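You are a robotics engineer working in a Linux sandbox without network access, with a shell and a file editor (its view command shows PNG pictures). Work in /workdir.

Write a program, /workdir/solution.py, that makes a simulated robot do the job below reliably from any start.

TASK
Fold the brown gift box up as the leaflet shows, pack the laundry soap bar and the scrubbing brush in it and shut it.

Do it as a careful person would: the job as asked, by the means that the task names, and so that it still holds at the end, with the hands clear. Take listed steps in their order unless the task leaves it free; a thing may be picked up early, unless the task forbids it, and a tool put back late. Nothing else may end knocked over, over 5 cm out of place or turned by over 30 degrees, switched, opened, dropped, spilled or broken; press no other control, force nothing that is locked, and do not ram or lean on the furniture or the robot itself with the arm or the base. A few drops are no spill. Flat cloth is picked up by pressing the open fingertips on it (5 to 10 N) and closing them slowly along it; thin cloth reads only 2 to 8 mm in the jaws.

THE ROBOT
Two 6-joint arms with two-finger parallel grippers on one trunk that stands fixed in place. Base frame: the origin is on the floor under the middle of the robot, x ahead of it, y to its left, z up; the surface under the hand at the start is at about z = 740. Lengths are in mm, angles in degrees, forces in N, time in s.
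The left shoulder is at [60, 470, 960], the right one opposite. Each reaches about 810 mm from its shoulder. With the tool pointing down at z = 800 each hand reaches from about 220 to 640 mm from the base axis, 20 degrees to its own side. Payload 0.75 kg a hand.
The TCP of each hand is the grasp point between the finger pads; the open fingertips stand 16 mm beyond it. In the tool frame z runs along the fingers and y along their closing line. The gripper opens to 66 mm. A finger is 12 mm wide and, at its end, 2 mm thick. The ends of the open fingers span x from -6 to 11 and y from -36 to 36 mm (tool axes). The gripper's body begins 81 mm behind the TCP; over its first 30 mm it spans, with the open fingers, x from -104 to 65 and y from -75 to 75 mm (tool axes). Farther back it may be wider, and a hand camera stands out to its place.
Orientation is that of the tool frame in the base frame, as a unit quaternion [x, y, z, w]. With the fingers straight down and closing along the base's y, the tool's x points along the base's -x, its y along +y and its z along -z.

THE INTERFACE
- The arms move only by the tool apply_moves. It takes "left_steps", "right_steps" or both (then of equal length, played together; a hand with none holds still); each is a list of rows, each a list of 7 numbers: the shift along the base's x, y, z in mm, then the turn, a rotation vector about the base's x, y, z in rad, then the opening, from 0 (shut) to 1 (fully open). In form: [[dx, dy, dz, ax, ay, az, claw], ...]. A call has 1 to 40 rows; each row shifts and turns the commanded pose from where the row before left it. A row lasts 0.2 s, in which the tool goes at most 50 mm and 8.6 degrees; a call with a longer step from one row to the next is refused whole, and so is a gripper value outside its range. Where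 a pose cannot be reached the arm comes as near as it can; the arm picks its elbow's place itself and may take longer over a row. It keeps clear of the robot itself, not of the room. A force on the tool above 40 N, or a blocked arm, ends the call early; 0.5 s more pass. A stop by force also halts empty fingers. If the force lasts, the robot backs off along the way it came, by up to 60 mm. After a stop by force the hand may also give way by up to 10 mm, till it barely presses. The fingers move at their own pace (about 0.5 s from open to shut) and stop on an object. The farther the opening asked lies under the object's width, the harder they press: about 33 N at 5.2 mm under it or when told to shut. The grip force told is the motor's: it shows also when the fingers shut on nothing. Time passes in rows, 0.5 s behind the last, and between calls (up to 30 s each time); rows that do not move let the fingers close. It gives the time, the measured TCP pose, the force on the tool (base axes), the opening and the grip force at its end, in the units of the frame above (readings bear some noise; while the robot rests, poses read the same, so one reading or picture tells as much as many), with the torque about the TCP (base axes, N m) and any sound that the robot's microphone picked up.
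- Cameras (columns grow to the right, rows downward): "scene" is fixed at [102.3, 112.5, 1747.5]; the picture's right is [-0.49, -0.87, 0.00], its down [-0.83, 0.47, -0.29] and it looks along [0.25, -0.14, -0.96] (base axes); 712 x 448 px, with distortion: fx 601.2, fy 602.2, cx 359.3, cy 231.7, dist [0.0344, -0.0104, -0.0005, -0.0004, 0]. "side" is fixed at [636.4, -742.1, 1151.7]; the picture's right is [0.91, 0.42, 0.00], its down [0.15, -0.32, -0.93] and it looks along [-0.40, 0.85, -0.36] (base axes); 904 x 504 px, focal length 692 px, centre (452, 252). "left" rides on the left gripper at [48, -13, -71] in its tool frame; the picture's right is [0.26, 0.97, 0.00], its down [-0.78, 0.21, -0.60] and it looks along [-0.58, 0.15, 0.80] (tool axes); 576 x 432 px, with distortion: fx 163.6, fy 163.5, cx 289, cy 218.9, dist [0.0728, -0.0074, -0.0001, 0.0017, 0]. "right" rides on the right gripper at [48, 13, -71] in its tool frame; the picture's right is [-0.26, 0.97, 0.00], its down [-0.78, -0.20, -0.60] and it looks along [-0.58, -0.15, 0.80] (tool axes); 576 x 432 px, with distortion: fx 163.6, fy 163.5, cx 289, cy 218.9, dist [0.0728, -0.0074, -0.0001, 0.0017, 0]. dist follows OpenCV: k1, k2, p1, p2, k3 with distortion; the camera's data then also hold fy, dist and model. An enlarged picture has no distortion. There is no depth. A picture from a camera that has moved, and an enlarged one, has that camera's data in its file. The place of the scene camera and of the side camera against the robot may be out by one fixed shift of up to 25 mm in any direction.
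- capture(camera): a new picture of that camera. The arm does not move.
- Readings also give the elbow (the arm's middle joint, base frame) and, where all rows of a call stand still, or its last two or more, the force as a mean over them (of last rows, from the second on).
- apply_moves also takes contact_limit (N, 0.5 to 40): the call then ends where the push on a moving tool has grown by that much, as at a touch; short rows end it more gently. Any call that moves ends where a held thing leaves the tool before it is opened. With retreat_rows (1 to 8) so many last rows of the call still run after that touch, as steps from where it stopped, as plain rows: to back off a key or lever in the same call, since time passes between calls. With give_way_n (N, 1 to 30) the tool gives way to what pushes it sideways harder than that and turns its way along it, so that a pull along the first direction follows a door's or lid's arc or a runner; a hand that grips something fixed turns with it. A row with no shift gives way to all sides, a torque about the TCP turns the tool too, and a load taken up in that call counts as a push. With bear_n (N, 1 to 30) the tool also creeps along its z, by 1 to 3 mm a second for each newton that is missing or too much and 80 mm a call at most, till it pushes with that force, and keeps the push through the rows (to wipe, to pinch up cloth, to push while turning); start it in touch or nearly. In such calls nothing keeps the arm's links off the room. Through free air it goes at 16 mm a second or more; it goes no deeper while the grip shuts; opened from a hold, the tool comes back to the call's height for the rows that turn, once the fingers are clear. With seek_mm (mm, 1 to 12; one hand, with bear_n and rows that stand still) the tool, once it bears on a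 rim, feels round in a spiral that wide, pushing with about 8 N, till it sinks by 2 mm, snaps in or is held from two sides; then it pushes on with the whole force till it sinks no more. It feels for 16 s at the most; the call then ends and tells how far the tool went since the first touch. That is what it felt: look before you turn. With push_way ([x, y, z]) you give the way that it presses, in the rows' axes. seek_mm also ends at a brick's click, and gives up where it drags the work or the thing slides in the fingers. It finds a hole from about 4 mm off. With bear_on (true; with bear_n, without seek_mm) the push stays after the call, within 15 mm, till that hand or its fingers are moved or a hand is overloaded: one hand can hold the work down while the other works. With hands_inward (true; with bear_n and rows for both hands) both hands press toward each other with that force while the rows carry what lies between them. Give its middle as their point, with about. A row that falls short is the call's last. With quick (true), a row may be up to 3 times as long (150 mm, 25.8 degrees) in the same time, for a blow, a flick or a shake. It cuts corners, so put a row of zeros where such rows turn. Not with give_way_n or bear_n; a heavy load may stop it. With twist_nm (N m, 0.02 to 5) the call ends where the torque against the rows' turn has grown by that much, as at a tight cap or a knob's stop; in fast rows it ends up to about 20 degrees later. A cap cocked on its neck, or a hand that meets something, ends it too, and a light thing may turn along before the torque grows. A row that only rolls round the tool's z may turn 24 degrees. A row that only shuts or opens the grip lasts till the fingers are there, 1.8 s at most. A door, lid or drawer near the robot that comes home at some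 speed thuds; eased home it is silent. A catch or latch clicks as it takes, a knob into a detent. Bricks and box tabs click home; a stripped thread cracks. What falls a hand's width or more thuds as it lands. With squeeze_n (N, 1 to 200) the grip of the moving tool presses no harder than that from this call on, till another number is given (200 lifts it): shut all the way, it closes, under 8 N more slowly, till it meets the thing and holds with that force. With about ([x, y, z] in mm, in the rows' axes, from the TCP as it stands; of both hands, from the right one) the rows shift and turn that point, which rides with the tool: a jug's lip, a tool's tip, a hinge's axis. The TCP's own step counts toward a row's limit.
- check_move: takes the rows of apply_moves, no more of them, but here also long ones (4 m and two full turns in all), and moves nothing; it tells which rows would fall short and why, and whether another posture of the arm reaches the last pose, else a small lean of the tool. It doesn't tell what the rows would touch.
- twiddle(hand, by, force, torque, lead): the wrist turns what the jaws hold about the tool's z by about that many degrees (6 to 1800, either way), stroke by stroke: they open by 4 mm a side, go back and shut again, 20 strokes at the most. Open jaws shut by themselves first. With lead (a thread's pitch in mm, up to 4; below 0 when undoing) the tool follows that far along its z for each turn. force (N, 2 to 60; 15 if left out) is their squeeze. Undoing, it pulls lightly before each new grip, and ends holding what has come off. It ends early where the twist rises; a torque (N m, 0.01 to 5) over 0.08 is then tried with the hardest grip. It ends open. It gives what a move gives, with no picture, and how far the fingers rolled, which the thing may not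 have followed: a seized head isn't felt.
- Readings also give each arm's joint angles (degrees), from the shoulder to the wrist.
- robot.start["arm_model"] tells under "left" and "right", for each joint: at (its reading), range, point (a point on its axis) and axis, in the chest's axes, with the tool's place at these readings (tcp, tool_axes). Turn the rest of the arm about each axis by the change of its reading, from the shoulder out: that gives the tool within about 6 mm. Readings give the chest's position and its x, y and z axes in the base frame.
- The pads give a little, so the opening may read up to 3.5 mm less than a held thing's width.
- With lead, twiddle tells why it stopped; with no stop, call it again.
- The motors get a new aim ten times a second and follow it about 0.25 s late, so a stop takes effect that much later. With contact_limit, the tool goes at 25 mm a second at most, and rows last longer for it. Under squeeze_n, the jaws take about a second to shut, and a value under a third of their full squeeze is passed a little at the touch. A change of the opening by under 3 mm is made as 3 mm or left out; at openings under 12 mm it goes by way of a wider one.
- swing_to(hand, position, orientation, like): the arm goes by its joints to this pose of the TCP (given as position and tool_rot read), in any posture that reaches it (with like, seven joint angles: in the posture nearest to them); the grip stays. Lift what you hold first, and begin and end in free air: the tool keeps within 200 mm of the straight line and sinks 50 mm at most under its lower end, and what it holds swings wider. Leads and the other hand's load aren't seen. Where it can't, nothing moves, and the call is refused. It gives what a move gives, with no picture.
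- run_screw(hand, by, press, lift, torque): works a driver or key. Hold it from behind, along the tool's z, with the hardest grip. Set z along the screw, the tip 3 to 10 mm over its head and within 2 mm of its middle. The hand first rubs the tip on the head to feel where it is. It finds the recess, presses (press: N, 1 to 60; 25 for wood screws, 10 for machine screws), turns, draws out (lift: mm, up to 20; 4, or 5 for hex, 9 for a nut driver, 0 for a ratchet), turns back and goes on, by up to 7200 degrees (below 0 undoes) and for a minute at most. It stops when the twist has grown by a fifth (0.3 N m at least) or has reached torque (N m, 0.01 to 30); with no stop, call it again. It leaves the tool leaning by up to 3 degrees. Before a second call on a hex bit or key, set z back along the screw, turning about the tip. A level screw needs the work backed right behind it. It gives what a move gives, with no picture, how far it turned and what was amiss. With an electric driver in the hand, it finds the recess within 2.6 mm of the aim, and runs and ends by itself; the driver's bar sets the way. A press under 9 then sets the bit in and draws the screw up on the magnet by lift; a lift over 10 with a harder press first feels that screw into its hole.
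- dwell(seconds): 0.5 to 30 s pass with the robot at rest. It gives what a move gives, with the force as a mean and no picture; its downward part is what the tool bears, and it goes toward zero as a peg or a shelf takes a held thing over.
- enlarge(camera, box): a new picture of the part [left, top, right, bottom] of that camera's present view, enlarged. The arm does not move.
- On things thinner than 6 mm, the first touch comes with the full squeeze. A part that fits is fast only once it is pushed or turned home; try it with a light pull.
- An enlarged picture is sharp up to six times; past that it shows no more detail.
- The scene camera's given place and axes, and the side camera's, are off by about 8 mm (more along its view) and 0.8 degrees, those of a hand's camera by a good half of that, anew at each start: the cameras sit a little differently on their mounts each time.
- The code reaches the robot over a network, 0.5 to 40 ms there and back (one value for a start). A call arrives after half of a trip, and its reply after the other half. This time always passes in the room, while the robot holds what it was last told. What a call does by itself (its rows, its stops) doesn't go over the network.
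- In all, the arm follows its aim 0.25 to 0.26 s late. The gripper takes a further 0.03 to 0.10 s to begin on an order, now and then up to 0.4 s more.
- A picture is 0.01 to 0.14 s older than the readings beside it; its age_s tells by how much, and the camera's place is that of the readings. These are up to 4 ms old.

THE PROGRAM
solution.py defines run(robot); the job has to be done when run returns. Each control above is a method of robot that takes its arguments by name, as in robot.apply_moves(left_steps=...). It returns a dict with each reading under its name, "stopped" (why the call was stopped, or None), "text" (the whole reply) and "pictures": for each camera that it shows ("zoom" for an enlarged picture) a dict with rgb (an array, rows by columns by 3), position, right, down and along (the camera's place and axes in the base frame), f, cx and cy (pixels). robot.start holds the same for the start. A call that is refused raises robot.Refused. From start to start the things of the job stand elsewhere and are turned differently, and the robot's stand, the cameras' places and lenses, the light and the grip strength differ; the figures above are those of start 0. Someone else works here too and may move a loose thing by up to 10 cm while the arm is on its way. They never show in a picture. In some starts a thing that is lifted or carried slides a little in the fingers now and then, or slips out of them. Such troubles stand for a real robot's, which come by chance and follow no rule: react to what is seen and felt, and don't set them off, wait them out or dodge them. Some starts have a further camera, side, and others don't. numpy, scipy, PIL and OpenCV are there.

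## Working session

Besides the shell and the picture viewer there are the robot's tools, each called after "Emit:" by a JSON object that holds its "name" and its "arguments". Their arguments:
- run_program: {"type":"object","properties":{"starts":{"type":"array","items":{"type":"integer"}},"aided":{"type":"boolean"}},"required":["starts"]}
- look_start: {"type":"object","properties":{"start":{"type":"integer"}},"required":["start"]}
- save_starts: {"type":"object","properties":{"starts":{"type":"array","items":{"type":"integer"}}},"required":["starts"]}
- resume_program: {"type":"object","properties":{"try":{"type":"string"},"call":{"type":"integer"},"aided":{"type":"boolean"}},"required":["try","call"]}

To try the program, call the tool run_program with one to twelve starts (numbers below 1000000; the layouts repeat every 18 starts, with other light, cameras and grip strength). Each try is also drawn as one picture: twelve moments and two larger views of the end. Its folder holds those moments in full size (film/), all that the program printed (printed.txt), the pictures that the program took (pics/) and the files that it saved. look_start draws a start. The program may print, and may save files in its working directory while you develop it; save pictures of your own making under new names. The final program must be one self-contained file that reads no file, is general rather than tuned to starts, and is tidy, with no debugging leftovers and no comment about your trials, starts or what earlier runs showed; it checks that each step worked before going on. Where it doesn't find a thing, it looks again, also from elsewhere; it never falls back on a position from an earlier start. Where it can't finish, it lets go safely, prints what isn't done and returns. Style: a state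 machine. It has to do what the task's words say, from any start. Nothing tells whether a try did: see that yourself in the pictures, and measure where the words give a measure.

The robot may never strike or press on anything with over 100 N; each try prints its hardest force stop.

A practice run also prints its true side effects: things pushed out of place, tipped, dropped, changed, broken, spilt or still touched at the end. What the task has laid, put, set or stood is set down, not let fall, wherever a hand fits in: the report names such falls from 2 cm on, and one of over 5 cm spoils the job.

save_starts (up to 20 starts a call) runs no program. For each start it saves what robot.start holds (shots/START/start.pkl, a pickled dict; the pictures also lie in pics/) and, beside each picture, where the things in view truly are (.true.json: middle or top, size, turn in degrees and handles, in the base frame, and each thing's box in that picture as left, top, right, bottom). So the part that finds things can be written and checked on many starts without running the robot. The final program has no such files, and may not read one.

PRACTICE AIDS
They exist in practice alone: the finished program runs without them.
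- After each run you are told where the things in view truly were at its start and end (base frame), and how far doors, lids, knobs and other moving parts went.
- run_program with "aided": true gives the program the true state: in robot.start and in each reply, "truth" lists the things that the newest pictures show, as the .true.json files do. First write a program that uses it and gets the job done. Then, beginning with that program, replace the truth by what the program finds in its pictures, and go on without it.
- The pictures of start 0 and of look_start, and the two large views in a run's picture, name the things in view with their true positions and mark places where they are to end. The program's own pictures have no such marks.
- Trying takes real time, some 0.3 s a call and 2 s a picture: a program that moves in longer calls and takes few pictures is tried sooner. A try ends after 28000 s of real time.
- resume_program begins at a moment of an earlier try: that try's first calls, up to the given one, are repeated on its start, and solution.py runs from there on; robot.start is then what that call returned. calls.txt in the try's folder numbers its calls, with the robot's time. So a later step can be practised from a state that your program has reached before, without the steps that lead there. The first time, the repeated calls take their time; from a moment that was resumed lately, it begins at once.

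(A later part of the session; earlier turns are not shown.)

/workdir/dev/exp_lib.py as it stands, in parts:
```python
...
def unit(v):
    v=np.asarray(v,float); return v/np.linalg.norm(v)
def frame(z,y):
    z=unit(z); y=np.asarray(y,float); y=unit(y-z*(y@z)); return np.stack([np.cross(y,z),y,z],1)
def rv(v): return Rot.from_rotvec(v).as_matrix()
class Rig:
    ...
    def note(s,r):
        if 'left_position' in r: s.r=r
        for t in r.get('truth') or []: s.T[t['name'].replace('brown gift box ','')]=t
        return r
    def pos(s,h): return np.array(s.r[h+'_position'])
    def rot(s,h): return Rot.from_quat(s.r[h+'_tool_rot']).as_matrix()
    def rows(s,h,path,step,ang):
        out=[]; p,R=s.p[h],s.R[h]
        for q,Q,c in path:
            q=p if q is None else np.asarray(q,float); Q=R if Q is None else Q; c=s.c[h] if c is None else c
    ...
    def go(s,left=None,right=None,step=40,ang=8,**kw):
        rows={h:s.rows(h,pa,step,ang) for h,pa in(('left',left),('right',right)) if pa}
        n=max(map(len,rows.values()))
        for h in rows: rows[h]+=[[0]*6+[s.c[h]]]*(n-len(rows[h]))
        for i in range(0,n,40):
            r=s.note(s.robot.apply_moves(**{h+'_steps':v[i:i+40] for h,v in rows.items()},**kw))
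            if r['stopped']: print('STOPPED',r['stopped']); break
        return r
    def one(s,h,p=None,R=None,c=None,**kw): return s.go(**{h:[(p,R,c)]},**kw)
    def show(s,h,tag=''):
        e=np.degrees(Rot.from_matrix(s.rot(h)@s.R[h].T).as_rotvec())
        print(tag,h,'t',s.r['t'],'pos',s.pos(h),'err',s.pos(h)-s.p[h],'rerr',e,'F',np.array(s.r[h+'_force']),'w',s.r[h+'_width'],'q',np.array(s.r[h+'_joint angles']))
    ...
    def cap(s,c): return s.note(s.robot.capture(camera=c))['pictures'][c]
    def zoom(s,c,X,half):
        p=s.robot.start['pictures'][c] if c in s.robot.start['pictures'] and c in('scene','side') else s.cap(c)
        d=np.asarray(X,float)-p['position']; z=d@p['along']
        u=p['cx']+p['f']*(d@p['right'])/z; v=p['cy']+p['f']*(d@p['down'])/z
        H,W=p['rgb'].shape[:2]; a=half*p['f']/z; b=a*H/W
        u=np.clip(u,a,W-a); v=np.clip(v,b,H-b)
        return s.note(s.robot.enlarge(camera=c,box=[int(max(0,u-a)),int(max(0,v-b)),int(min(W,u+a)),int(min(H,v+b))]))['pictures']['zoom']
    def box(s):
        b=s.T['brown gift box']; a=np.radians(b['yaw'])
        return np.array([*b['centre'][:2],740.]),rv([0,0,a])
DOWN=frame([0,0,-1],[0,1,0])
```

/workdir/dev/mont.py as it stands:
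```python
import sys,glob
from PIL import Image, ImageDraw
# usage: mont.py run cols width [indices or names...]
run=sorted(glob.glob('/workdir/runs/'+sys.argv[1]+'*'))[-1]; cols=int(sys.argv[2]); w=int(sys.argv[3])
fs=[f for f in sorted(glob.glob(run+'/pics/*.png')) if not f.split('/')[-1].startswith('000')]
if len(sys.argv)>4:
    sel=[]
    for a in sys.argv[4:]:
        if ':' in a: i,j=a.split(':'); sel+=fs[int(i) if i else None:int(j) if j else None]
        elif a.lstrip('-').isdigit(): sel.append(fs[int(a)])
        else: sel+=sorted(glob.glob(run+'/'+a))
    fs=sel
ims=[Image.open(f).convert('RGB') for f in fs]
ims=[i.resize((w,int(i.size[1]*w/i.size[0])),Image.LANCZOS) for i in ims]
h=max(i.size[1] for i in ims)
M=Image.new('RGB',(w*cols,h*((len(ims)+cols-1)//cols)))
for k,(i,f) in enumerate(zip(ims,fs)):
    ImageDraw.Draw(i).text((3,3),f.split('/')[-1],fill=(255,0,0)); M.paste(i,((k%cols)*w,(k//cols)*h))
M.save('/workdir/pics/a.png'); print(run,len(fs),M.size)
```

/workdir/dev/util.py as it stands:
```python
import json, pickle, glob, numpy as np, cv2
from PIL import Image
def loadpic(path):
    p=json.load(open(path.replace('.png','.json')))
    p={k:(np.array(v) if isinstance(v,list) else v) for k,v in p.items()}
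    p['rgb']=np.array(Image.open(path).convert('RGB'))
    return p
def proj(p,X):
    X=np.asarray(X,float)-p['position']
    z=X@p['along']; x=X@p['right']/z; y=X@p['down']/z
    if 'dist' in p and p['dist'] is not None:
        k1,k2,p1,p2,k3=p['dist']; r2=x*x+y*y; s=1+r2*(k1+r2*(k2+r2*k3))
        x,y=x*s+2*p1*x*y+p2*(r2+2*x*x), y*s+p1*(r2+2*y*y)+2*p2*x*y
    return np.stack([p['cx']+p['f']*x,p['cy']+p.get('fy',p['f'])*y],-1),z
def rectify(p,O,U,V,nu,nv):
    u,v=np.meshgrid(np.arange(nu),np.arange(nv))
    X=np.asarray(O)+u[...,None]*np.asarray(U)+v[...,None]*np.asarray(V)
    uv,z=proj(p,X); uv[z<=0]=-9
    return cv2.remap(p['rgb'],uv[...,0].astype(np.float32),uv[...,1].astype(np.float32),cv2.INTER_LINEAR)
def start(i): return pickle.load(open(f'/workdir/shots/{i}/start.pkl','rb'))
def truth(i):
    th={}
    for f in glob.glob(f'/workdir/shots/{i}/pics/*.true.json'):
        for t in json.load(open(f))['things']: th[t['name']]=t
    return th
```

Emit:
{"name": "run_program", "arguments": {"starts": [12], "aided": true}}

```text
start 12: the program ran to its end; ended at 49 s after 35 calls; force stops 0; side effects: none; picture: runs/008_start12/film.png
truly, at the start (base frame, mm): brown gift box middle [440.0, 101.0, 741.0], turned -1.0 degrees; laundry soap bar middle [421.0, -251.0, 754.0], turned -123.0 degrees; brown gift box inside top [440.0, 103.0, 743.0], turned -1.0 degrees; scrubbing brush middle [598.0, -252.0, 755.0], turned 65.0 degrees; brown gift box inner wall middle [437.0, -67.0, 741.0], turned to -0.0 degrees (shut 90.0, open 0.0); brown gift box left side middle [320.0, 104.0, 741.0], turned to 0.0 degrees (shut 90.0, open 0.0); brown gift box left back ear middle [323.0, 206.0, 741.0], turned to 0.0 degrees (shut 90.0,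 open 0.0); brown gift box wall top middle [437.0, -36.0, 741.0], turned to -0.0 degrees (shut 90.0, open 0.0); brown gift box left front ear middle [318.0, 1.0, 741.0], turned to -0.0 degrees (shut 90.0, open 0.0); brown gift box back wall middle [443.0, 207.0, 741.0], turned to -0.0 degrees (shut 90.0, open 0.0); brown gift box front wall middle [438.0, -4.0, 741.0], turned to -0.0 degrees (shut 90.0, open 0.0); brown gift box left lid wing middle [336.0, 312.0, 741.0], turned to 0.0 degrees (shut 90.0, open 0.0); brown gift box right front ear middle [558.0, -4.0, 741.0], turned to -0.0 degrees (shut 90.0, open 0.0); brown gift box lid middle [445.0, 306.0, 741.0], turned to 0.0 degrees (shut 90.0, open 0.0); brown gift box right side middle [560.0, 99.0, 741.0], turned to -0.0 degrees (shut 90.0, open 0.0); brown gift box right back ear middle [562.0, 201.0, 741.0], turned to 0.0 degrees (shut 90.0, open 0.0)
truly, at the end (base frame, mm): brown gift box middle [468.0, 127.0, 742.0], turned 6.0 degrees; laundry soap bar middle [421.0, -251.0, 754.0], turned -123.0 degrees; brown gift box inside top [467.0, 129.0, 743.0], turned 6.0 degrees; scrubbing brush middle [598.0, -252.0, 755.0], turned 65.0 degrees; brown gift box left side middle [348.0, 115.0, 746.0], turned to 10.0 degrees (shut 90.0, open 0.0); brown gift box left front ear middle [359.0, 13.0, 747.0], turned to 0.3 degrees (shut 90.0, open 0.0); brown gift box left back ear middle [338.0, 218.0, 746.0], turned to 0.0 degrees (shut 90.0, open 0.0); brown gift box front wall middle [478.0, 23.0, 742.0], turned to 0.2 degrees (shut 90.0, open 0.0); brown gift box back wall middle [457.0, 232.0, 742.0], turned to -0.0 degrees (shut 90.0, open 0.0); brown gift box wall top middle [481.0, -9.0, 742.0], turned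 to -0.0 degrees (shut 90.0, open 0.0); brown gift box inner wall middle [484.0, -40.0, 742.0], turned to -0.0 degrees (shut 90.0, open 0.0); brown gift box right side middle [587.0, 140.0, 742.0], turned to 0.0 degrees (shut 90.0, open 0.0); brown gift box right front ear middle [597.0, 37.0, 742.0], turned to 0.0 degrees (shut 90.0, open 0.0); brown gift box right back ear middle [577.0, 242.0, 742.0], turned to 0.0 degrees (shut 90.0, open 0.0); brown gift box left lid wing middle [338.0, 324.0, 742.0], turned to 0.8 degrees (shut 90.0, open 0.0); brown gift box lid middle [447.0, 332.0, 742.0], turned to -0.0 degrees (shut 90.0, open 0.0)
truly, parts that move: brown gift box inner wall turns from 90 (shut) to 0 (open) degrees: -0 at the start, -0 to -0 on the way, -0 at the end; brown gift box left side turns from 90 (shut) to 0 (open) degrees: 0 at the start, 0 to 37.1 on the way, 10 at the end; brown gift box left back ear turns from 90 (shut) to 0 (open) degrees: 0 at the start, 0 to 0 on the way, 0 at the end; brown gift box wall top turns from 90 (shut) to 0 (open) degrees: -0 at the start, -0 to -0 on the way, -0 at the end; brown gift box left front ear turns from 90 (shut) to 0 (open) degrees: -0 at the start, -0 to 0.3 on the way, 0.3 at the end; brown gift box back wall turns from 90 (shut) to 0 (open) degrees: -0 at the start, -0 to 0.5 on the way, -0 at the end; brown gift box front wall turns from 90 (shut) to 0 (open) degrees: -0 at the start, -0 to 0.5 on the way, 0.2 at the end; brown gift box left lid wing turns from 90 (shut) to 0 (open) degrees: 0 at the start, 0 to 0.8 on the way, 0.8 at the end
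lift 37.1 53.5 [443.0, 99.0, 741.0] 0 [-7.2, 7.4, 18.5]
open 12.5 64.4 [445.0, 99.0, 741.0] 0 [-9.3, 9.2, 14.8]
down 12.5 65.5 [447.0, 97.0, 741.0] 0 [-0.7, -0.4, 13.6]
scoop 20.9 28.3 [465.0, 105.0, 741.0] 0 [-12.1, 8.1, 22.9]
rest 2.3 66.1 [475.0, 119.0, 745.0] 2 [8.9, -6.8, 9.0]
pre 10.0 66.1 [483.0, 124.0, 742.0] 0 [-7.6, 5.5, 1.4]
pre2 10.0 66.1 [483.0, 124.0, 742.0] 0 [-10.0, 5.8, 2.3]
60 10.0 59.9 [483.0, 124.0, 742.0] 0 [-6.5, 4.6, 2.8]
   open 10.0 66.1 [483.0, 124.0, 742.0] 0 [-5.0, 4.1, 1.9]
52 10.0 52.1 [483.0, 124.0, 742.0] 0 [-9.3, 5.7, 2.5]
   open 10.0 65.8 [483.0, 124.0, 741.0] 0 [13.9, -9.6, -0.2]
44 10.0 44.0 [483.0, 124.0, 742.0] 0 [-10.8, 7.6, 2.1]
   open 10.0 65.8 [479.0, 125.0, 741.0] 0 [11.7, -7.6, -1.7]
36 10.0 35.8 [479.0, 125.0, 742.0] 0 [-10.3, 7.6, 2.4]
   open 10.0 65.8 [474.0, 126.0, 742.0] 0 [12.4, -7.8, -1.0]
28 10.0 27.7 [474.0, 126.0, 742.0] 0 [-0.5, 1.4, 0.5]
   open 10.0 65.8 [470.0, 127.0, 742.0] 0 [11.4, -8.0, -3.9]
20 10.0 20.2 [470.0, 127.0, 742.0] 0 [-11.5, 7.3, 1.5]
   open 10.0 65.8 [469.0, 127.0, 741.0] 0 [11.9, -8.5, -3.6]
14 10.0 14.3 [469.0, 127.0, 741.0] 0 [-11.7, 8.0, 1.7]
   open 10.0 66.1 [468.0, 127.0, 742.0] 0 [11.6, -8.4, -3.8]
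free 10.0 66.1 [468.0, 127.0, 742.0] 0 [-0.2, -0.4, -2.3]
later 10.0 66.1 [468.0, 127.0, 742.0] 0 [-0.1, -0.6, -3.1]
```

```bash
cd /workdir; python3 dev/mont.py 008 3 500 1:
```

```text
/workdir/runs/008_start12 5 (1500, 556)
```

View /workdir/pics/a.png

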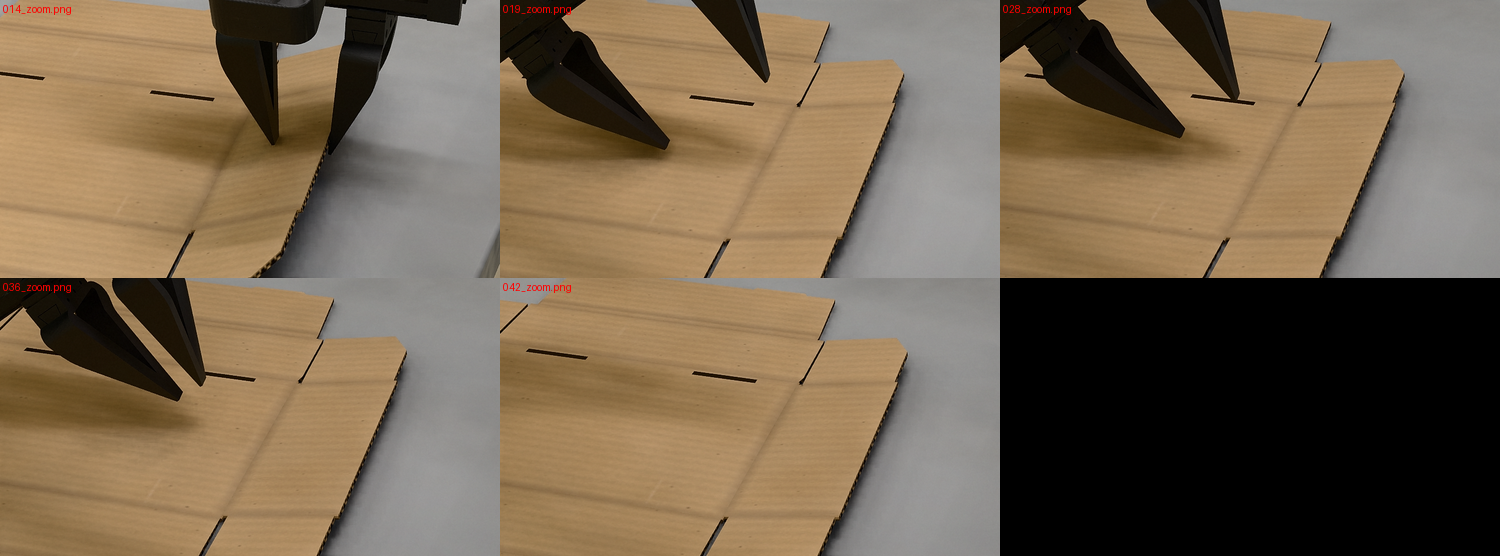

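```bash
cd /workdir
cat > dev/kin.py <<'EOF'
import numpy as np
SH={'left':np.array([60,470,960.]),'right':np.array([60,-470,960.])}
L1,L2,L3=306.0,300.0,200.0
EOF
python3 -c "
import sys; sys.path.insert(0,'dev')
from util import *
L=[]
for i,c in ((0,'side'),(9,'side'),(13,'side'),(17,'scene'),(8,'scene'),(14,'scene')):
    p=start(i)['pictures'][c]; a=p['rgb'].copy(); a=np.clip(a*1.6,0,255).astype(np.uint8)
    x0,x1,y,z0,z1=-200,180,600,772,833
    E=[((x1,-y,z1),(x1,y,z1)),((x1,-y,z0),(x1,y,z0)),((x1,y,z0),(x1,y,z1)),((x1,-y,z0),(x1,-y,z1)),((x0,y,z1),(x1,y,z1)),((x0,-y,z1),(x1,-y,z1))]
    for A,B in E:
        P=np.linspace(A,B,40); uv,z=proj(p,P); uv=uv[z>50]
        for u in uv: cv2.circle(a,(int(u[0]),int(u[1])),1,(0,255,0),-1)
    L.append(cv2.resize(a,(760,440)))
Image.fromarray(np.vstack([np.hstack(L[k:k+2]) for k in (0,2,4)])).save('pics/a.png')
m=start(0)['arm_model']['left']; P=np.array(m['point']); print(np.linalg.norm(P[3]-P[1]),np.linalg.norm(P[5]-P[3]),np.linalg.norm(P[5]-m['tcp']))
d=P[3]-P[1]; print(np.degrees(np.arctan2(np.hypot(d[0],d[1]),d[2])),m['at']); d=P[5]-P[3]; print(np.degrees(np.arctan2(np.hypot(d[0],d[1]),d[2])))
"
```

```text
305.90408627542064 299.95347972644026 199.73357254102274
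32.949327930411066 [53.02, 21.72, 0.0, 65.66, -0.01, 93.69, 52.72]
87.38217622872824
```

View /workdir/pics/a.png

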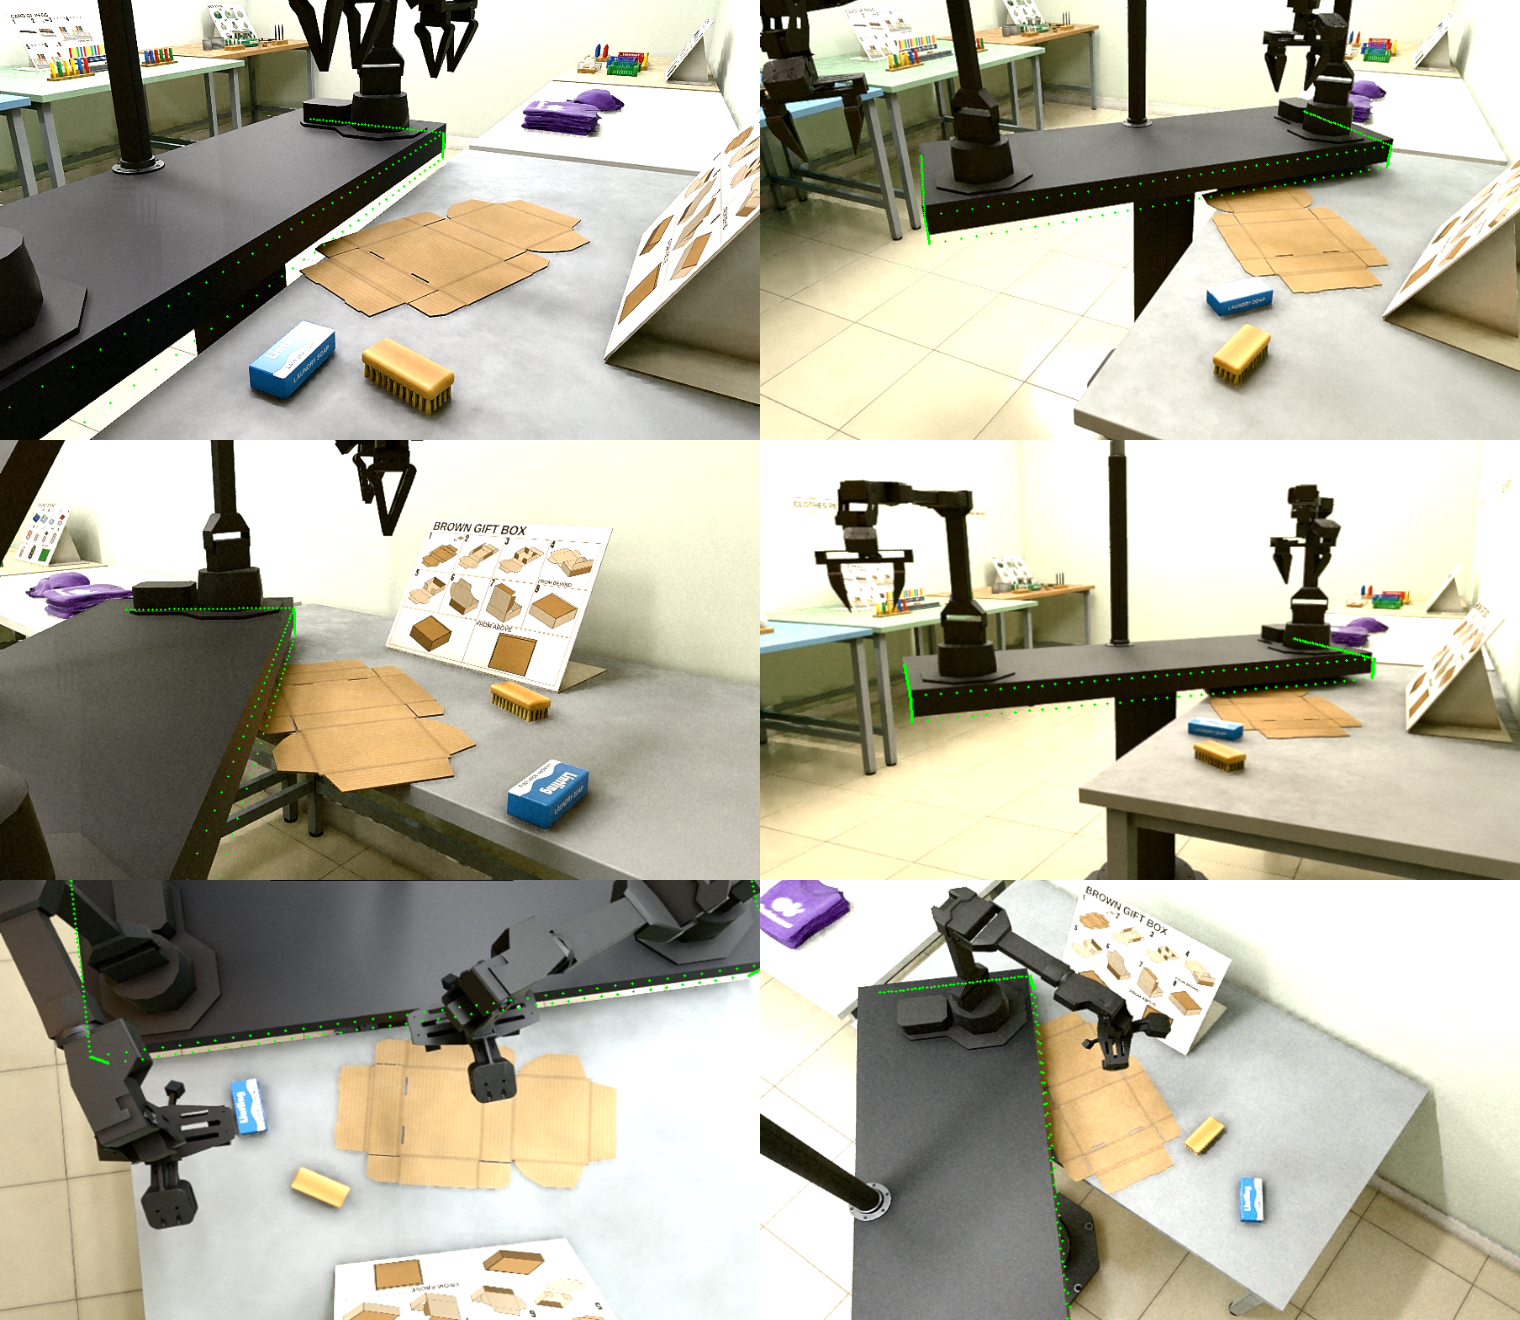

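```bash
cd /workdir
cat > dev/e3.py <<'EOF'
def run(robot):
    g=Rig(robot); h='left'
    g.go(left=[([330,300,900],frame([0,0,-1],[-1,0,0]),1)],right=[([350,-370,1030],DOWN,0)])
    g.cap('scene')
    O,B=g.box()
    W=lambda *p:O+B@np.array(p,float)
    A=lambda t='':(print(t,g.T['left side']['now'],g.T['brown gift box']['centre'],g.T['brown gift box']['yaw'],g.T['brown gift box']['tilt'],g.r['left_force'],g.pos('left')-g.p['left']))
    d=unit([420,560,0]); z=unit(d+[0,0,-1]); Ra=frame(z,np.cross([0,0,1],d))
    g.one('right',W(45,0,60)-16*z,Ra); g.one('right',W(45,0,15)-16*z,step=15); g.one('right',W(45,0,-12)-16*z,step=5); g.show('right')
    R=frame(B@unit([0,-0.5,-1]),B@[-1,0,0])
    def tip(x,z,c=0): return (W(x,0,z)-R@[0,33*c,16],R,c)
    def arc(a,r): return tip(-91.5-r*np.cos(np.radians(a)),1.4+r*np.sin(np.radians(a)))
    g.go(left=[tip(-160,50)]);g.go(left=[tip(-160,15)],step=15); g.go(left=[tip(-160,-8)],step=5); A('down')
    g.go(left=[tip(-138,-8)],step=4); A('push'); g.zoom('side',W(-70,0,40),160)
    for a in (10,20,40,60,80):
        g.go(left=[arc(a,45)],step=4); A(a)
        if a==40: g.zoom('side',W(-70,0,40),160)
    for a in (100,120,140,160,175,190):
        g.go(left=[arc(b,42) for b in range(80,a+1,10)],step=10); A(a)
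        if a in(100,175): g.zoom('side',W(-70,0,40),160)
        g.go(left=[arc(b,42) for b in range(a,29,-10)],step=10); A('  back')
    g.note(robot.dwell(seconds=10)); A('later')
    g.go(left=[arc(b,42) for b in range(40,191,10)],step=10); g.note(robot.dwell(seconds=15)); A('held')
    g.go(left=[arc(b,42) for b in range(190,29,-10)],step=10); A('  back')
    g.zoom('side',W(-70,0,40),160)
EOF
cat dev/exp_lib.py dev/e3.py > solution.py
```

```text
(no output)
```

Emit:
{"name": "run_program", "arguments": {"starts": [12], "aided": true}}

```text
start 12: the program ran to its end; ended at 89 s after 35 calls; force stops 1, the hardest at 55 N; side effects: gift box is still touched; picture: runs/009_start12/film.png
truly, at the start (base frame, mm): brown gift box middle [440.0, 101.0, 741.0], turned -1.0 degrees; laundry soap bar middle [421.0, -251.0, 754.0], turned -123.0 degrees; brown gift box inside top [440.0, 103.0, 743.0], turned -1.0 degrees; scrubbing brush middle [598.0, -252.0, 755.0], turned 65.0 degrees; brown gift box inner wall middle [437.0, -67.0, 741.0], turned to -0.0 degrees (shut 90.0, open 0.0); brown gift box left side middle [320.0, 104.0, 741.0], turned to 0.0 degrees (shut 90.0, open 0.0); brown gift box left back ear middle [323.0, 206.0, 741.0], turned to 0.0 degrees (shut 90.0, open 0.0); brown gift box wall top middle [437.0, -36.0, 741.0], turned to -0.0 degrees (shut 90.0, open 0.0); brown gift box left front ear middle [318.0, 1.0, 741.0], turned to -0.0 degrees (shut 90.0, open 0.0); brown gift box back wall middle [443.0, 207.0, 741.0], turned to -0.0 degrees (shut 90.0, open 0.0); brown gift box front wall middle [438.0, -4.0, 741.0], turned to -0.0 degrees (shut 90.0, open 0.0); brown gift box left lid wing middle [336.0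, 312.0, 741.0], turned to 0.0 degrees (shut 90.0, open 0.0); brown gift box right front ear middle [558.0, -4.0, 741.0], turned to -0.0 degrees (shut 90.0, open 0.0); brown gift box lid middle [445.0, 306.0, 741.0], turned to 0.0 degrees (shut 90.0, open 0.0); brown gift box right side middle [560.0, 99.0, 741.0], turned to -0.0 degrees (shut 90.0, open 0.0); brown gift box right back ear middle [562.0, 201.0, 741.0], turned to 0.0 degrees (shut 90.0, open 0.0)
truly, at the end (base frame, mm): brown gift box middle [443.0, 105.0, 741.0], turned -1.0 degrees; laundry soap bar middle [421.0, -251.0, 754.0], turned -123.0 degrees; brown gift box inside top [443.0, 107.0, 743.0], turned -1.0 degrees; scrubbing brush middle [598.0, -252.0, 755.0], turned 65.0 degrees; brown gift box left side middle [322.0, 107.0, 742.0], turned to 0.0 degrees (shut 90.0, open 0.0); brown gift box right side middle [563.0, 102.0, 742.0], turned to 0.0 degrees (shut 90.0, open 0.0); brown gift box back wall middle [445.0, 210.0, 742.0], turned to 0.0 degrees (shut 90.0, open 0.0); brown gift box left back ear middle [325.0, 210.0, 742.0], turned to 0.0 degrees (shut 90.0, open 0.0); brown gift box front wall middle [440.0, 0.0, 742.0], turned to 0.0 degrees (shut 90.0, open 0.0); brown gift box left front ear middle [321.0, 5.0, 742.0], turned to 0.0 degrees (shut 90.0, open 0.0); brown gift box right back ear middle [565.0, 205.0, 742.0], turned to 0.0 degrees (shut 90.0, open 0.0); brown gift box right front ear middle [561.0, 0.0, 742.0], turned to -0.0 degrees (shut 90.0, open 0.0); brown gift box wall top middle [440.0, -32.0, 742.0], turned to -0.0 degrees (shut 90.0, open 0.0); brown gift box inner wall middle [439.0, -64.0, 742.0], turned to -0.0 degrees (shut 90.0, open 0.0); brown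 gift box lid middle [447.0, 310.0, 742.0], turned to -0.0 degrees (shut 90.0, open 0.0); brown gift box left lid wing middle [338.0, 316.0, 742.0], turned to 0.0 degrees (shut 90.0, open 0.0)
truly, parts that move: brown gift box inner wall turns from 90 (shut) to 0 (open) degrees: -0 at the start, -0 to -0 on the way, -0 at the end; brown gift box left side turns from 90 (shut) to 0 (open) degrees: 0 at the start, 0 to 0 on the way, 0 at the end; brown gift box left back ear turns from 90 (shut) to 0 (open) degrees: 0 at the start, 0 to 0 on the way, 0 at the end; brown gift box wall top turns from 90 (shut) to 0 (open) degrees: -0 at the start, -0 to -0 on the way, -0 at the end; brown gift box left front ear turns from 90 (shut) to 0 (open) degrees: -0 at the start, -0 to -0 on the way, 0 at the end; brown gift box back wall turns from 90 (shut) to 0 (open) degrees: -0 at the start, -0 to -0 on the way, 0 at the end; brown gift box front wall turns from 90 (shut) to 0 (open) degrees: -0 at the start, -0 to -0 on the way, 0 at the end; brown gift box left lid wing turns from 90 (shut) to 0 (open) degrees: 0 at the start, 0 to 0 on the way, 0 at the end
 right t 9.1 pos [483.1  97.1 763. ] err [ 4.9  5.9 23.7] rerr [ 2.5 -1.5  0.5] F [-2.8 -4.2 13.9] w 0.0 q [53.1 63.7  0.  54.6  2.1 13.9 -2.1]
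down 0.0 [443.0, 105.0, 741.0] -1.0 0 [-8.9, 15.7, 21.6] [-3.   3.   8.4]
STOPPED stopped in row 5 (left hand): the force on the tool passed its limit at 55 N (the readings are from after the stop); the commanded pose is now the measured one
push 0.0 [443.0, 105.0, 741.0] -1.0 0 [-6.7, 8.1, 11.7] [-23.    2.4   8.2]
10 0.0 [443.0, 105.0, 741.0] -1.0 0 [2.8, -2.7, -4.0] [-26.    4.2   1.6]
20 0.0 [443.0, 105.0, 741.0] -1.0 0 [0.5, -1.2, -5.1] [-28.    5.3   0.5]
40 0.0 [443.0, 105.0, 741.0] -1.0 0 [-1.1, -0.3, -4.5] [-29.3   7.1  -1.1]
60 0.0 [443.0, 105.0, 741.0] -1.0 0 [-0.2, 0.5, -4.3] [-29.4   7.2  -1.6]
80 0.0 [443.0, 105.0, 741.0] -1.0 0 [-2.0, 3.5, -1.8] [-27.7   4.6   2.9]
100 0.0 [443.0, 105.0, 741.0] -1.0 0 [-4.6, 3.1, 0.6] [-26.    3.6   8.3]
  back 0.0 [443.0, 105.0, 741.0] -1.0 0 [2.3, -1.6, 1.3] [-22.7   1.5   9.7]
120 0.0 [443.0, 105.0, 741.0] -1.0 0 [-4.5, 3.7, 0.9] [-27.    4.6   8.2]
  back 0.0 [443.0, 105.0, 741.0] -1.0 0 [2.0, -2.1, 0.2] [-22.9   1.2   9.7]
140 0.0 [443.0, 105.0, 741.0] -1.0 0 [-4.2, 3.2, 1.3] [-26.9   5.    7.7]
  back 0.0 [443.0, 105.0, 741.0] -1.0 0 [1.6, -2.4, 0.2] [-22.8   1.8   9.8]
160 0.0 [443.0, 105.0, 741.0] -1.0 0 [-3.1, 3.5, 2.5] [-28.2   4.1   8.2]
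  back 0.0 [443.0, 105.0, 741.0] -1.0 0 [2.5, -2.2, 0.8] [-22.1   1.5  10.4]
175 0.0 [443.0, 105.0, 741.0] -1.0 0 [-3.6, 3.6, 2.6] [-28.1   5.1   7.7]
  back 0.0 [443.0, 105.0, 741.0] -1.0 0 [2.0, -3.2, -0.5] [-22.6   2.2   7.7]
190 0.0 [443.0, 105.0, 741.0] -1.0 0 [-2.6, 3.4, 2.8] [-26.7   4.3   8.6]
  back 0.0 [443.0, 105.0, 741.0] -1.0 0 [2.3, -1.7, 1.4] [-21.5   1.7   9.9]
later 0.0 [443.0, 105.0, 741.0] -1.0 0 [2.1, -1.7, 1.0] [-21.4   1.6  10. ]
held -0.0 [443.0, 105.0, 741.0] -1.0 0 [-2.8, 3.8, 2.5] [-27.3   4.6   8.2]
  back 0.0 [443.0, 105.0, 741.0] -1.0 0 [2.3, -1.4, 0.5] [-21.8   1.6   9.5]
```

```bash
cd /workdir; python3 dev/mont.py 009 3 500 1:
```

```text
/workdir/runs/009_start12 5 (1500, 556)
```

View /workdir/pics/a.png

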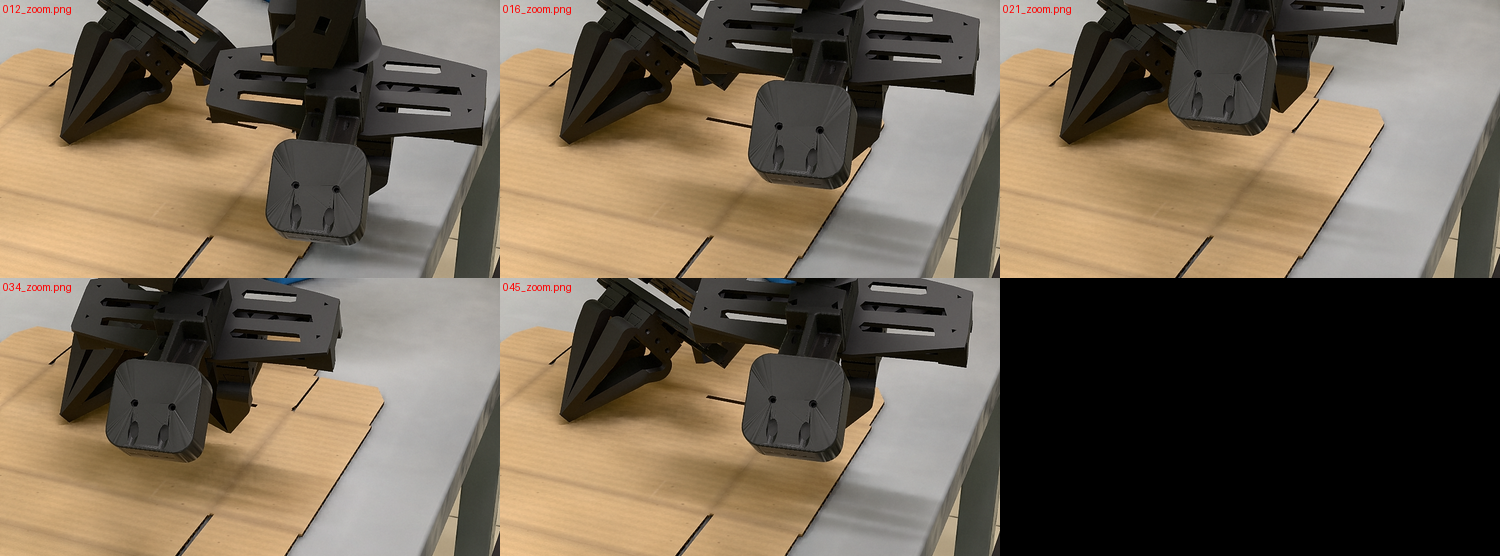

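```bash
cd /workdir
python3 - <<'EOF'
s=open('dev/exp_lib.py').read()
s=s.replace("""print('STOPPED',r['stopped']); break""","""
                print('STOPPED',r['stopped'])
                for h in rows: s.p[h],s.R[h]=s.pos(h),s.rot(h)
                break""").replace("if r['stopped']: \n","if r['stopped']:\n")
open('dev/exp_lib.py','w').write(s)
EOF
cat > dev/e3.py <<'EOF'
def run(robot):
    g=Rig(robot); h='left'
    g.go(left=[([330,300,900],frame([0,0,-1],[-1,0,0]),1)],right=[([350,-370,1030],DOWN,0)])
    g.cap('scene')
    def W(*p):
        O,B=g.box(); return O+B@np.array(p,float)
    def pose(tip,tilt,w,c=None):
        O,B=g.box();R0=frame([0,0,-1],B@[-1,0,0])
        R=rv(B@[0,np.radians(tilt),0])@R0
        return (tip+R@[0,w/2,-16],R,w/66 if c is None else c)
    A=lambda t='':(print(t,g.T['left side']['now'],g.T['brown gift box']['centre'],g.T['brown gift box']['tilt'],g.r['left_force'],g.pos('left')-g.p['left']))
    t0=-2.5
    g.go(left=[pose(W(-86,0,50),t0,66)],squeeze_n=200)
    g.go(left=[pose(W(-86,0,15),t0,66)],step=15)
    tip=W(-86,0,-12)
    g.go(left=[pose(W(-86,0,-4),t0,66)],step=5)
    g.go(left=[pose(W(-86,0,-4),t0,62,0.5)]*5,squeeze_n=3)
    g.go(left=[pose(tip,t0+1,62,0.5)]*3,squeeze_n=13)
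    g.go(left=[pose(tip,52,60,0.5)],ang=4); A('lift'); g.show('left')
    g.go(left=[pose(tip,52,66)]*3,squeeze_n=200); A('open')
    g.go(left=[pose(W(-86,0,40),40,66),pose(W(-130,0,80),0,66)])
    O,B=g.box()
    d=unit([420,560,0]); z=unit(d+[0,0,-1]); Ra=frame(z,np.cross([0,0,1],d))
    g.one('right',W(45,0,60)-16*z,Ra); g.one('right',W(45,0,15)-16*z,step=15); g.one('right',W(45,0,-12)-16*z,step=5); g.show('right')
    O,B=g.box()
    R=frame(B@unit([0.3,-0.3,-1]),B@[-1,0,0])
    def tip(x,z,c=0): return (O+B@[x,0,z]-R@[0,33*c,16],R,c)
    def arc(a,r): return tip(-91.5-r*np.cos(np.radians(a)),1.4+r*np.sin(np.radians(a)))
    g.go(left=[tip(-165,70)]);g.go(left=[tip(-165,3)],step=15); A('down')
    g.go(left=[tip(-143,3)],step=4); A('push'); g.zoom('side',W(-70,0,40),160)
    for a in (30,50,70):
        g.go(left=[arc(a,45)],step=4); A(a)
    g.zoom('side',W(-70,0,40),160)
    for a in (100,120,140,160,175,190):
        g.go(left=[arc(b,45) for b in range(80,a+1,5)],step=10); A(a)
        if a in(100,175): g.zoom('side',W(-70,0,40),160)
        g.go(left=[arc(b,45) for b in range(a,39,-20)],step=20); A('  back')
    g.note(robot.dwell(seconds=10)); A('later')
    g.go(left=[arc(b,45) for b in range(40,191,10)],step=10); g.note(robot.dwell(seconds=15)); A('held')
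    g.go(left=[arc(b,45) for b in range(190,29,-10)],step=10); A('  back')
    g.zoom('side',W(-70,0,40),160)
EOF
cat dev/exp_lib.py dev/e3.py > solution.py
```

```text
(no output)
```

Emit:
{"name": "run_program", "arguments": {"starts": [12], "aided": true}}

```text
start 12: the program ran to its end; ended at 98 s after 40 calls; force stops 0; side effects: gift box is still touched; picture: runs/010_start12/film.png
truly, at the start (base frame, mm): brown gift box middle [440.0, 101.0, 741.0], turned -1.0 degrees; laundry soap bar middle [421.0, -251.0, 754.0], turned -123.0 degrees; brown gift box inside top [440.0, 103.0, 743.0], turned -1.0 degrees; scrubbing brush middle [598.0, -252.0, 755.0], turned 65.0 degrees; brown gift box inner wall middle [437.0, -67.0, 741.0], turned to -0.0 degrees (shut 90.0, open 0.0); brown gift box left side middle [320.0, 104.0, 741.0], turned to 0.0 degrees (shut 90.0, open 0.0); brown gift box left back ear middle [323.0, 206.0, 741.0], turned to 0.0 degrees (shut 90.0, open 0.0); brown gift box wall top middle [437.0, -36.0, 741.0], turned to -0.0 degrees (shut 90.0, open 0.0); brown gift box left front ear middle [318.0, 1.0, 741.0], turned to -0.0 degrees (shut 90.0, open 0.0); brown gift box back wall middle [443.0, 207.0, 741.0], turned to -0.0 degrees (shut 90.0, open 0.0); brown gift box front wall middle [438.0, -4.0, 741.0], turned to -0.0 degrees (shut 90.0, open 0.0); brown gift box left lid wing middle [336.0, 312.0, 741.0], turned to 0.0 degrees (shut 90.0, open 0.0); brown gift box right front ear middle [558.0, -4.0, 741.0], turned to -0.0 degrees (shut 90.0, open 0.0); brown gift box lid middle [445.0, 306.0, 741.0], turned to 0.0 degrees (shut 90.0, open 0.0); brown gift box right side middle [560.0,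 99.0, 741.0], turned to -0.0 degrees (shut 90.0, open 0.0); brown gift box right back ear middle [562.0, 201.0, 741.0], turned to 0.0 degrees (shut 90.0, open 0.0)
truly, at the end (base frame, mm): brown gift box middle [444.0, 103.0, 741.0], turned 0.0 degrees; laundry soap bar middle [421.0, -251.0, 754.0], turned -123.0 degrees; brown gift box inside top [444.0, 104.0, 743.0], turned 0.0 degrees; scrubbing brush middle [598.0, -252.0, 755.0], turned 65.0 degrees; brown gift box left side middle [324.0, 103.0, 742.0], turned to 0.1 degrees (shut 90.0, open 0.0); brown gift box right side middle [564.0, 102.0, 742.0], turned to 0.0 degrees (shut 90.0, open 0.0); brown gift box back wall middle [445.0, 208.0, 741.0], turned to 0.0 degrees (shut 90.0, open 0.0); brown gift box front wall middle [444.0, -3.0, 742.0], turned to 0.1 degrees (shut 90.0, open 0.0); brown gift box left back ear middle [325.0, 206.0, 742.0], turned to 0.0 degrees (shut 90.0, open 0.0); brown gift box left front ear middle [324.0, 1.0, 742.0], turned to 0.2 degrees (shut 90.0, open 0.0); brown gift box right back ear middle [565.0, 205.0, 742.0], turned to 0.0 degrees (shut 90.0, open 0.0); brown gift box right front ear middle [564.0, 0.0, 742.0], turned to -0.0 degrees (shut 90.0, open 0.0); brown gift box wall top middle [443.0, -34.0, 742.0], turned to -0.0 degrees (shut 90.0, open 0.0); brown gift box inner wall middle [443.0, -66.0, 742.0], turned to -0.0 degrees (shut 90.0, open 0.0); brown gift box lid middle [445.0, 308.0, 741.0], turned to -0.0 degrees (shut 90.0, open 0.0); brown gift box left lid wing middle [336.0, 312.0, 742.0], turned to 0.0 degrees (shut 90.0, open 0.0)
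truly, parts that move: brown gift box inner wall turns from 90 (shut) to 0 (open) degrees: -0 at the start, -0 to -0 on the way, -0 at the end; brown gift box left side turns from 90 (shut) to 0 (open) degrees: 0 at the start, 0 to 0.3 on the way, 0.1 at the end; brown gift box left back ear turns from 90 (shut) to 0 (open) degrees: 0 at the start, 0 to 0 on the way, 0 at the end; brown gift box wall top turns from 90 (shut) to 0 (open) degrees: -0 at the start, -0 to -0 on the way, -0 at the end; brown gift box left front ear turns from 90 (shut) to 0 (open) degrees: -0 at the start, -0 to 0.2 on the way, 0.2 at the end; brown gift box back wall turns from 90 (shut) to 0 (open) degrees: -0 at the start, -0 to -0 on the way, 0 at the end; brown gift box front wall turns from 90 (shut) to 0 (open) degrees: -0 at the start, -0 to 0.1 on the way, 0.1 at the end; brown gift box left lid wing turns from 90 (shut) to 0 (open) degrees: 0 at the start, 0 to 0.1 on the way, 0 at the end
lift 0.0 [439.0, 100.0, 741.0] 0 [-7.1, 5.3, 6.1] [-0.1  1.7  4.4]
 left t 13.1 pos [348.1 104.3 765.9] err [-0.1  1.7  4.4] rerr [ 0.5 -0.9 -0.4] F [-7.1  5.3  6.1] w 32.5 q [ 39.9  69.5   0.   43.5  30.4 108.4 127.3]
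open 0.1 [441.0, 98.0, 742.0] 0 [-0.6, 1.7, 18.6] [-3.4 -1.  13.5]
 right t 22.4 pos [483.9  96.2 762.8] err [ 4.7  6.3 23.5] rerr [ 2.3 -1.4  0.4] F [-2.8 -2.9 15.7] w 0.0 q [53.  63.7  0.  54.5  1.9 14.1 -2. ]
down 0.1 [444.0, 103.0, 741.0] 0 [1.8, -1.1, 3.7] [ 2.   0.3 39.8]
push 0.1 [444.0, 103.0, 741.0] 0 [-3.0, 4.5, 1.0] [-2.2  4.4 36.2]
30 0.1 [444.0, 103.0, 741.0] 0 [-1.7, -0.8, -4.9] [-3.8  7.3 25.2]
50 0.1 [444.0, 103.0, 741.0] 0 [-0.3, 0.3, -4.7] [-3.7  6.7 24.6]
70 0.1 [444.0, 103.0, 741.0] 0 [-0.3, 0.7, -4.1] [-4.3  6.  25.4]
100 0.1 [444.0, 103.0, 741.0] 0 [-3.7, 4.3, 0.9] [-2.1  4.2 35.5]
  back 0.1 [444.0, 103.0, 741.0] 0 [2.6, -5.7, -3.0] [ 0.9  3.  31.2]
120 0.1 [444.0, 103.0, 741.0] 0 [-3.9, 3.7, 0.3] [-2.3  4.3 34.9]
  back 0.1 [444.0, 103.0, 741.0] 0 [2.5, -6.2, -2.1] [ 0.2  3.1 31.1]
140 0.1 [444.0, 103.0, 741.0] 0 [-4.0, 4.1, 3.8] [-5.5  3.5 35.4]
  back 0.1 [444.0, 103.0, 741.0] 0 [2.8, -4.3, -1.8] [ 0.7  3.  31. ]
160 0.1 [444.0, 103.0, 741.0] 0 [-5.7, 5.0, 3.6] [-5.8  4.  34.4]
  back 0.1 [444.0, 103.0, 741.0] 0 [2.2, -4.4, -2.6] [ 0.2  3.7 30. ]
175 0.1 [444.0, 103.0, 741.0] 0 [-5.7, 5.7, 2.9] [-4.5  5.2 33.8]
  back 0.1 [444.0, 103.0, 741.0] 0 [4.0, -5.1, -3.5] [-0.1  4.  28.8]
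190 0.1 [444.0, 103.0, 741.0] 0 [-4.0, 4.9, 2.6] [-1.6  6.  34.7]
  back 0.1 [444.0, 103.0, 741.0] 0 [4.2, -5.7, -2.6] [ 0.5  3.6 28.2]
later 0.1 [444.0, 103.0, 741.0] 0 [4.4, -6.1, -2.8] [ 0.2  4.  28.1]
held 0.1 [444.0, 103.0, 741.0] 0 [-3.3, 5.2, 2.6] [-1.8  5.7 34.9]
  back 0.1 [444.0, 103.0, 741.0] 0 [2.9, -3.6, 1.3] [ 1.6  2.5 35.6]
```

```bash
cd /workdir; python3 dev/mont.py 010 3 500 1:
```

```text
/workdir/runs/010_start12 5 (1500, 556)
```

View /workdir/pics/a.png

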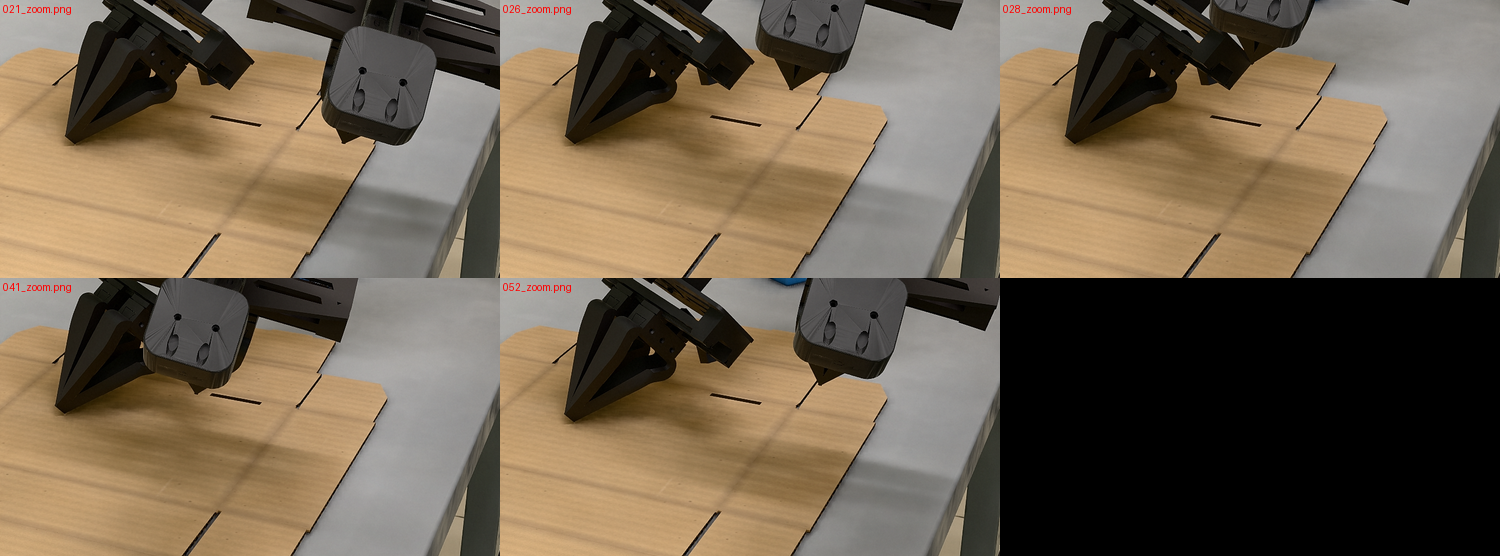

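```bash
cd /workdir; python3 - <<'EOF'
s=open('dev/exp_lib.py').read()
s=s.replace("""        if 'left_position' in r: s.r=r
""","""        if 'left_position' in r:
            s.r=r
            for l in r['text'].split('\\n'):
                if not l.startswith(('t:','left_','right_','chest','left joints allow','right joints allow')): print('   NOTE',l)
            s.log.append(({h:(s.p[h].copy(),s.R[h].copy()) for h in s.p},{k:v for k,v in r.items() if k not in('pictures','truth')}))
            import pickle; pickle.dump(s.log,open('log.pkl','wb'))
""").replace("s.T={}","s.T={}; s.log=[]")
open('dev/exp_lib.py','w').write(s)
s=open('dev/e3.py').read()
s=s.replace("t0=-2.5","t0=-3.3").replace("pose(tip,t0+1,62,0.5)]*3,squeeze_n=13)","pose(tip,t0,62,0.5)]*3,squeeze_n=13); g.show('left'); print(g.r['left_moment'],g.r['left_grasp_force'])")
s=s.replace("unit([0.3,-0.3,-1])","unit([0,-0.3,-1])").replace("def tip(x,z,c=0)","def tip(x,z,c=0.4)").replace("W(45,0","W(65,0")
s=s.replace("A('lift'); g.show('left')","A('lift'); g.show('left')\n    if g.T['left side']['now']<30: return")
s=s.replace("g.T['brown gift box']['tilt'],g.r['left_force'],","g.T['brown gift box']['tilt'],")
open('dev/e3.py','w').write(s)
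EOF
cat dev/exp_lib.py dev/e3.py > solution.py
```

```text
(no output)
```

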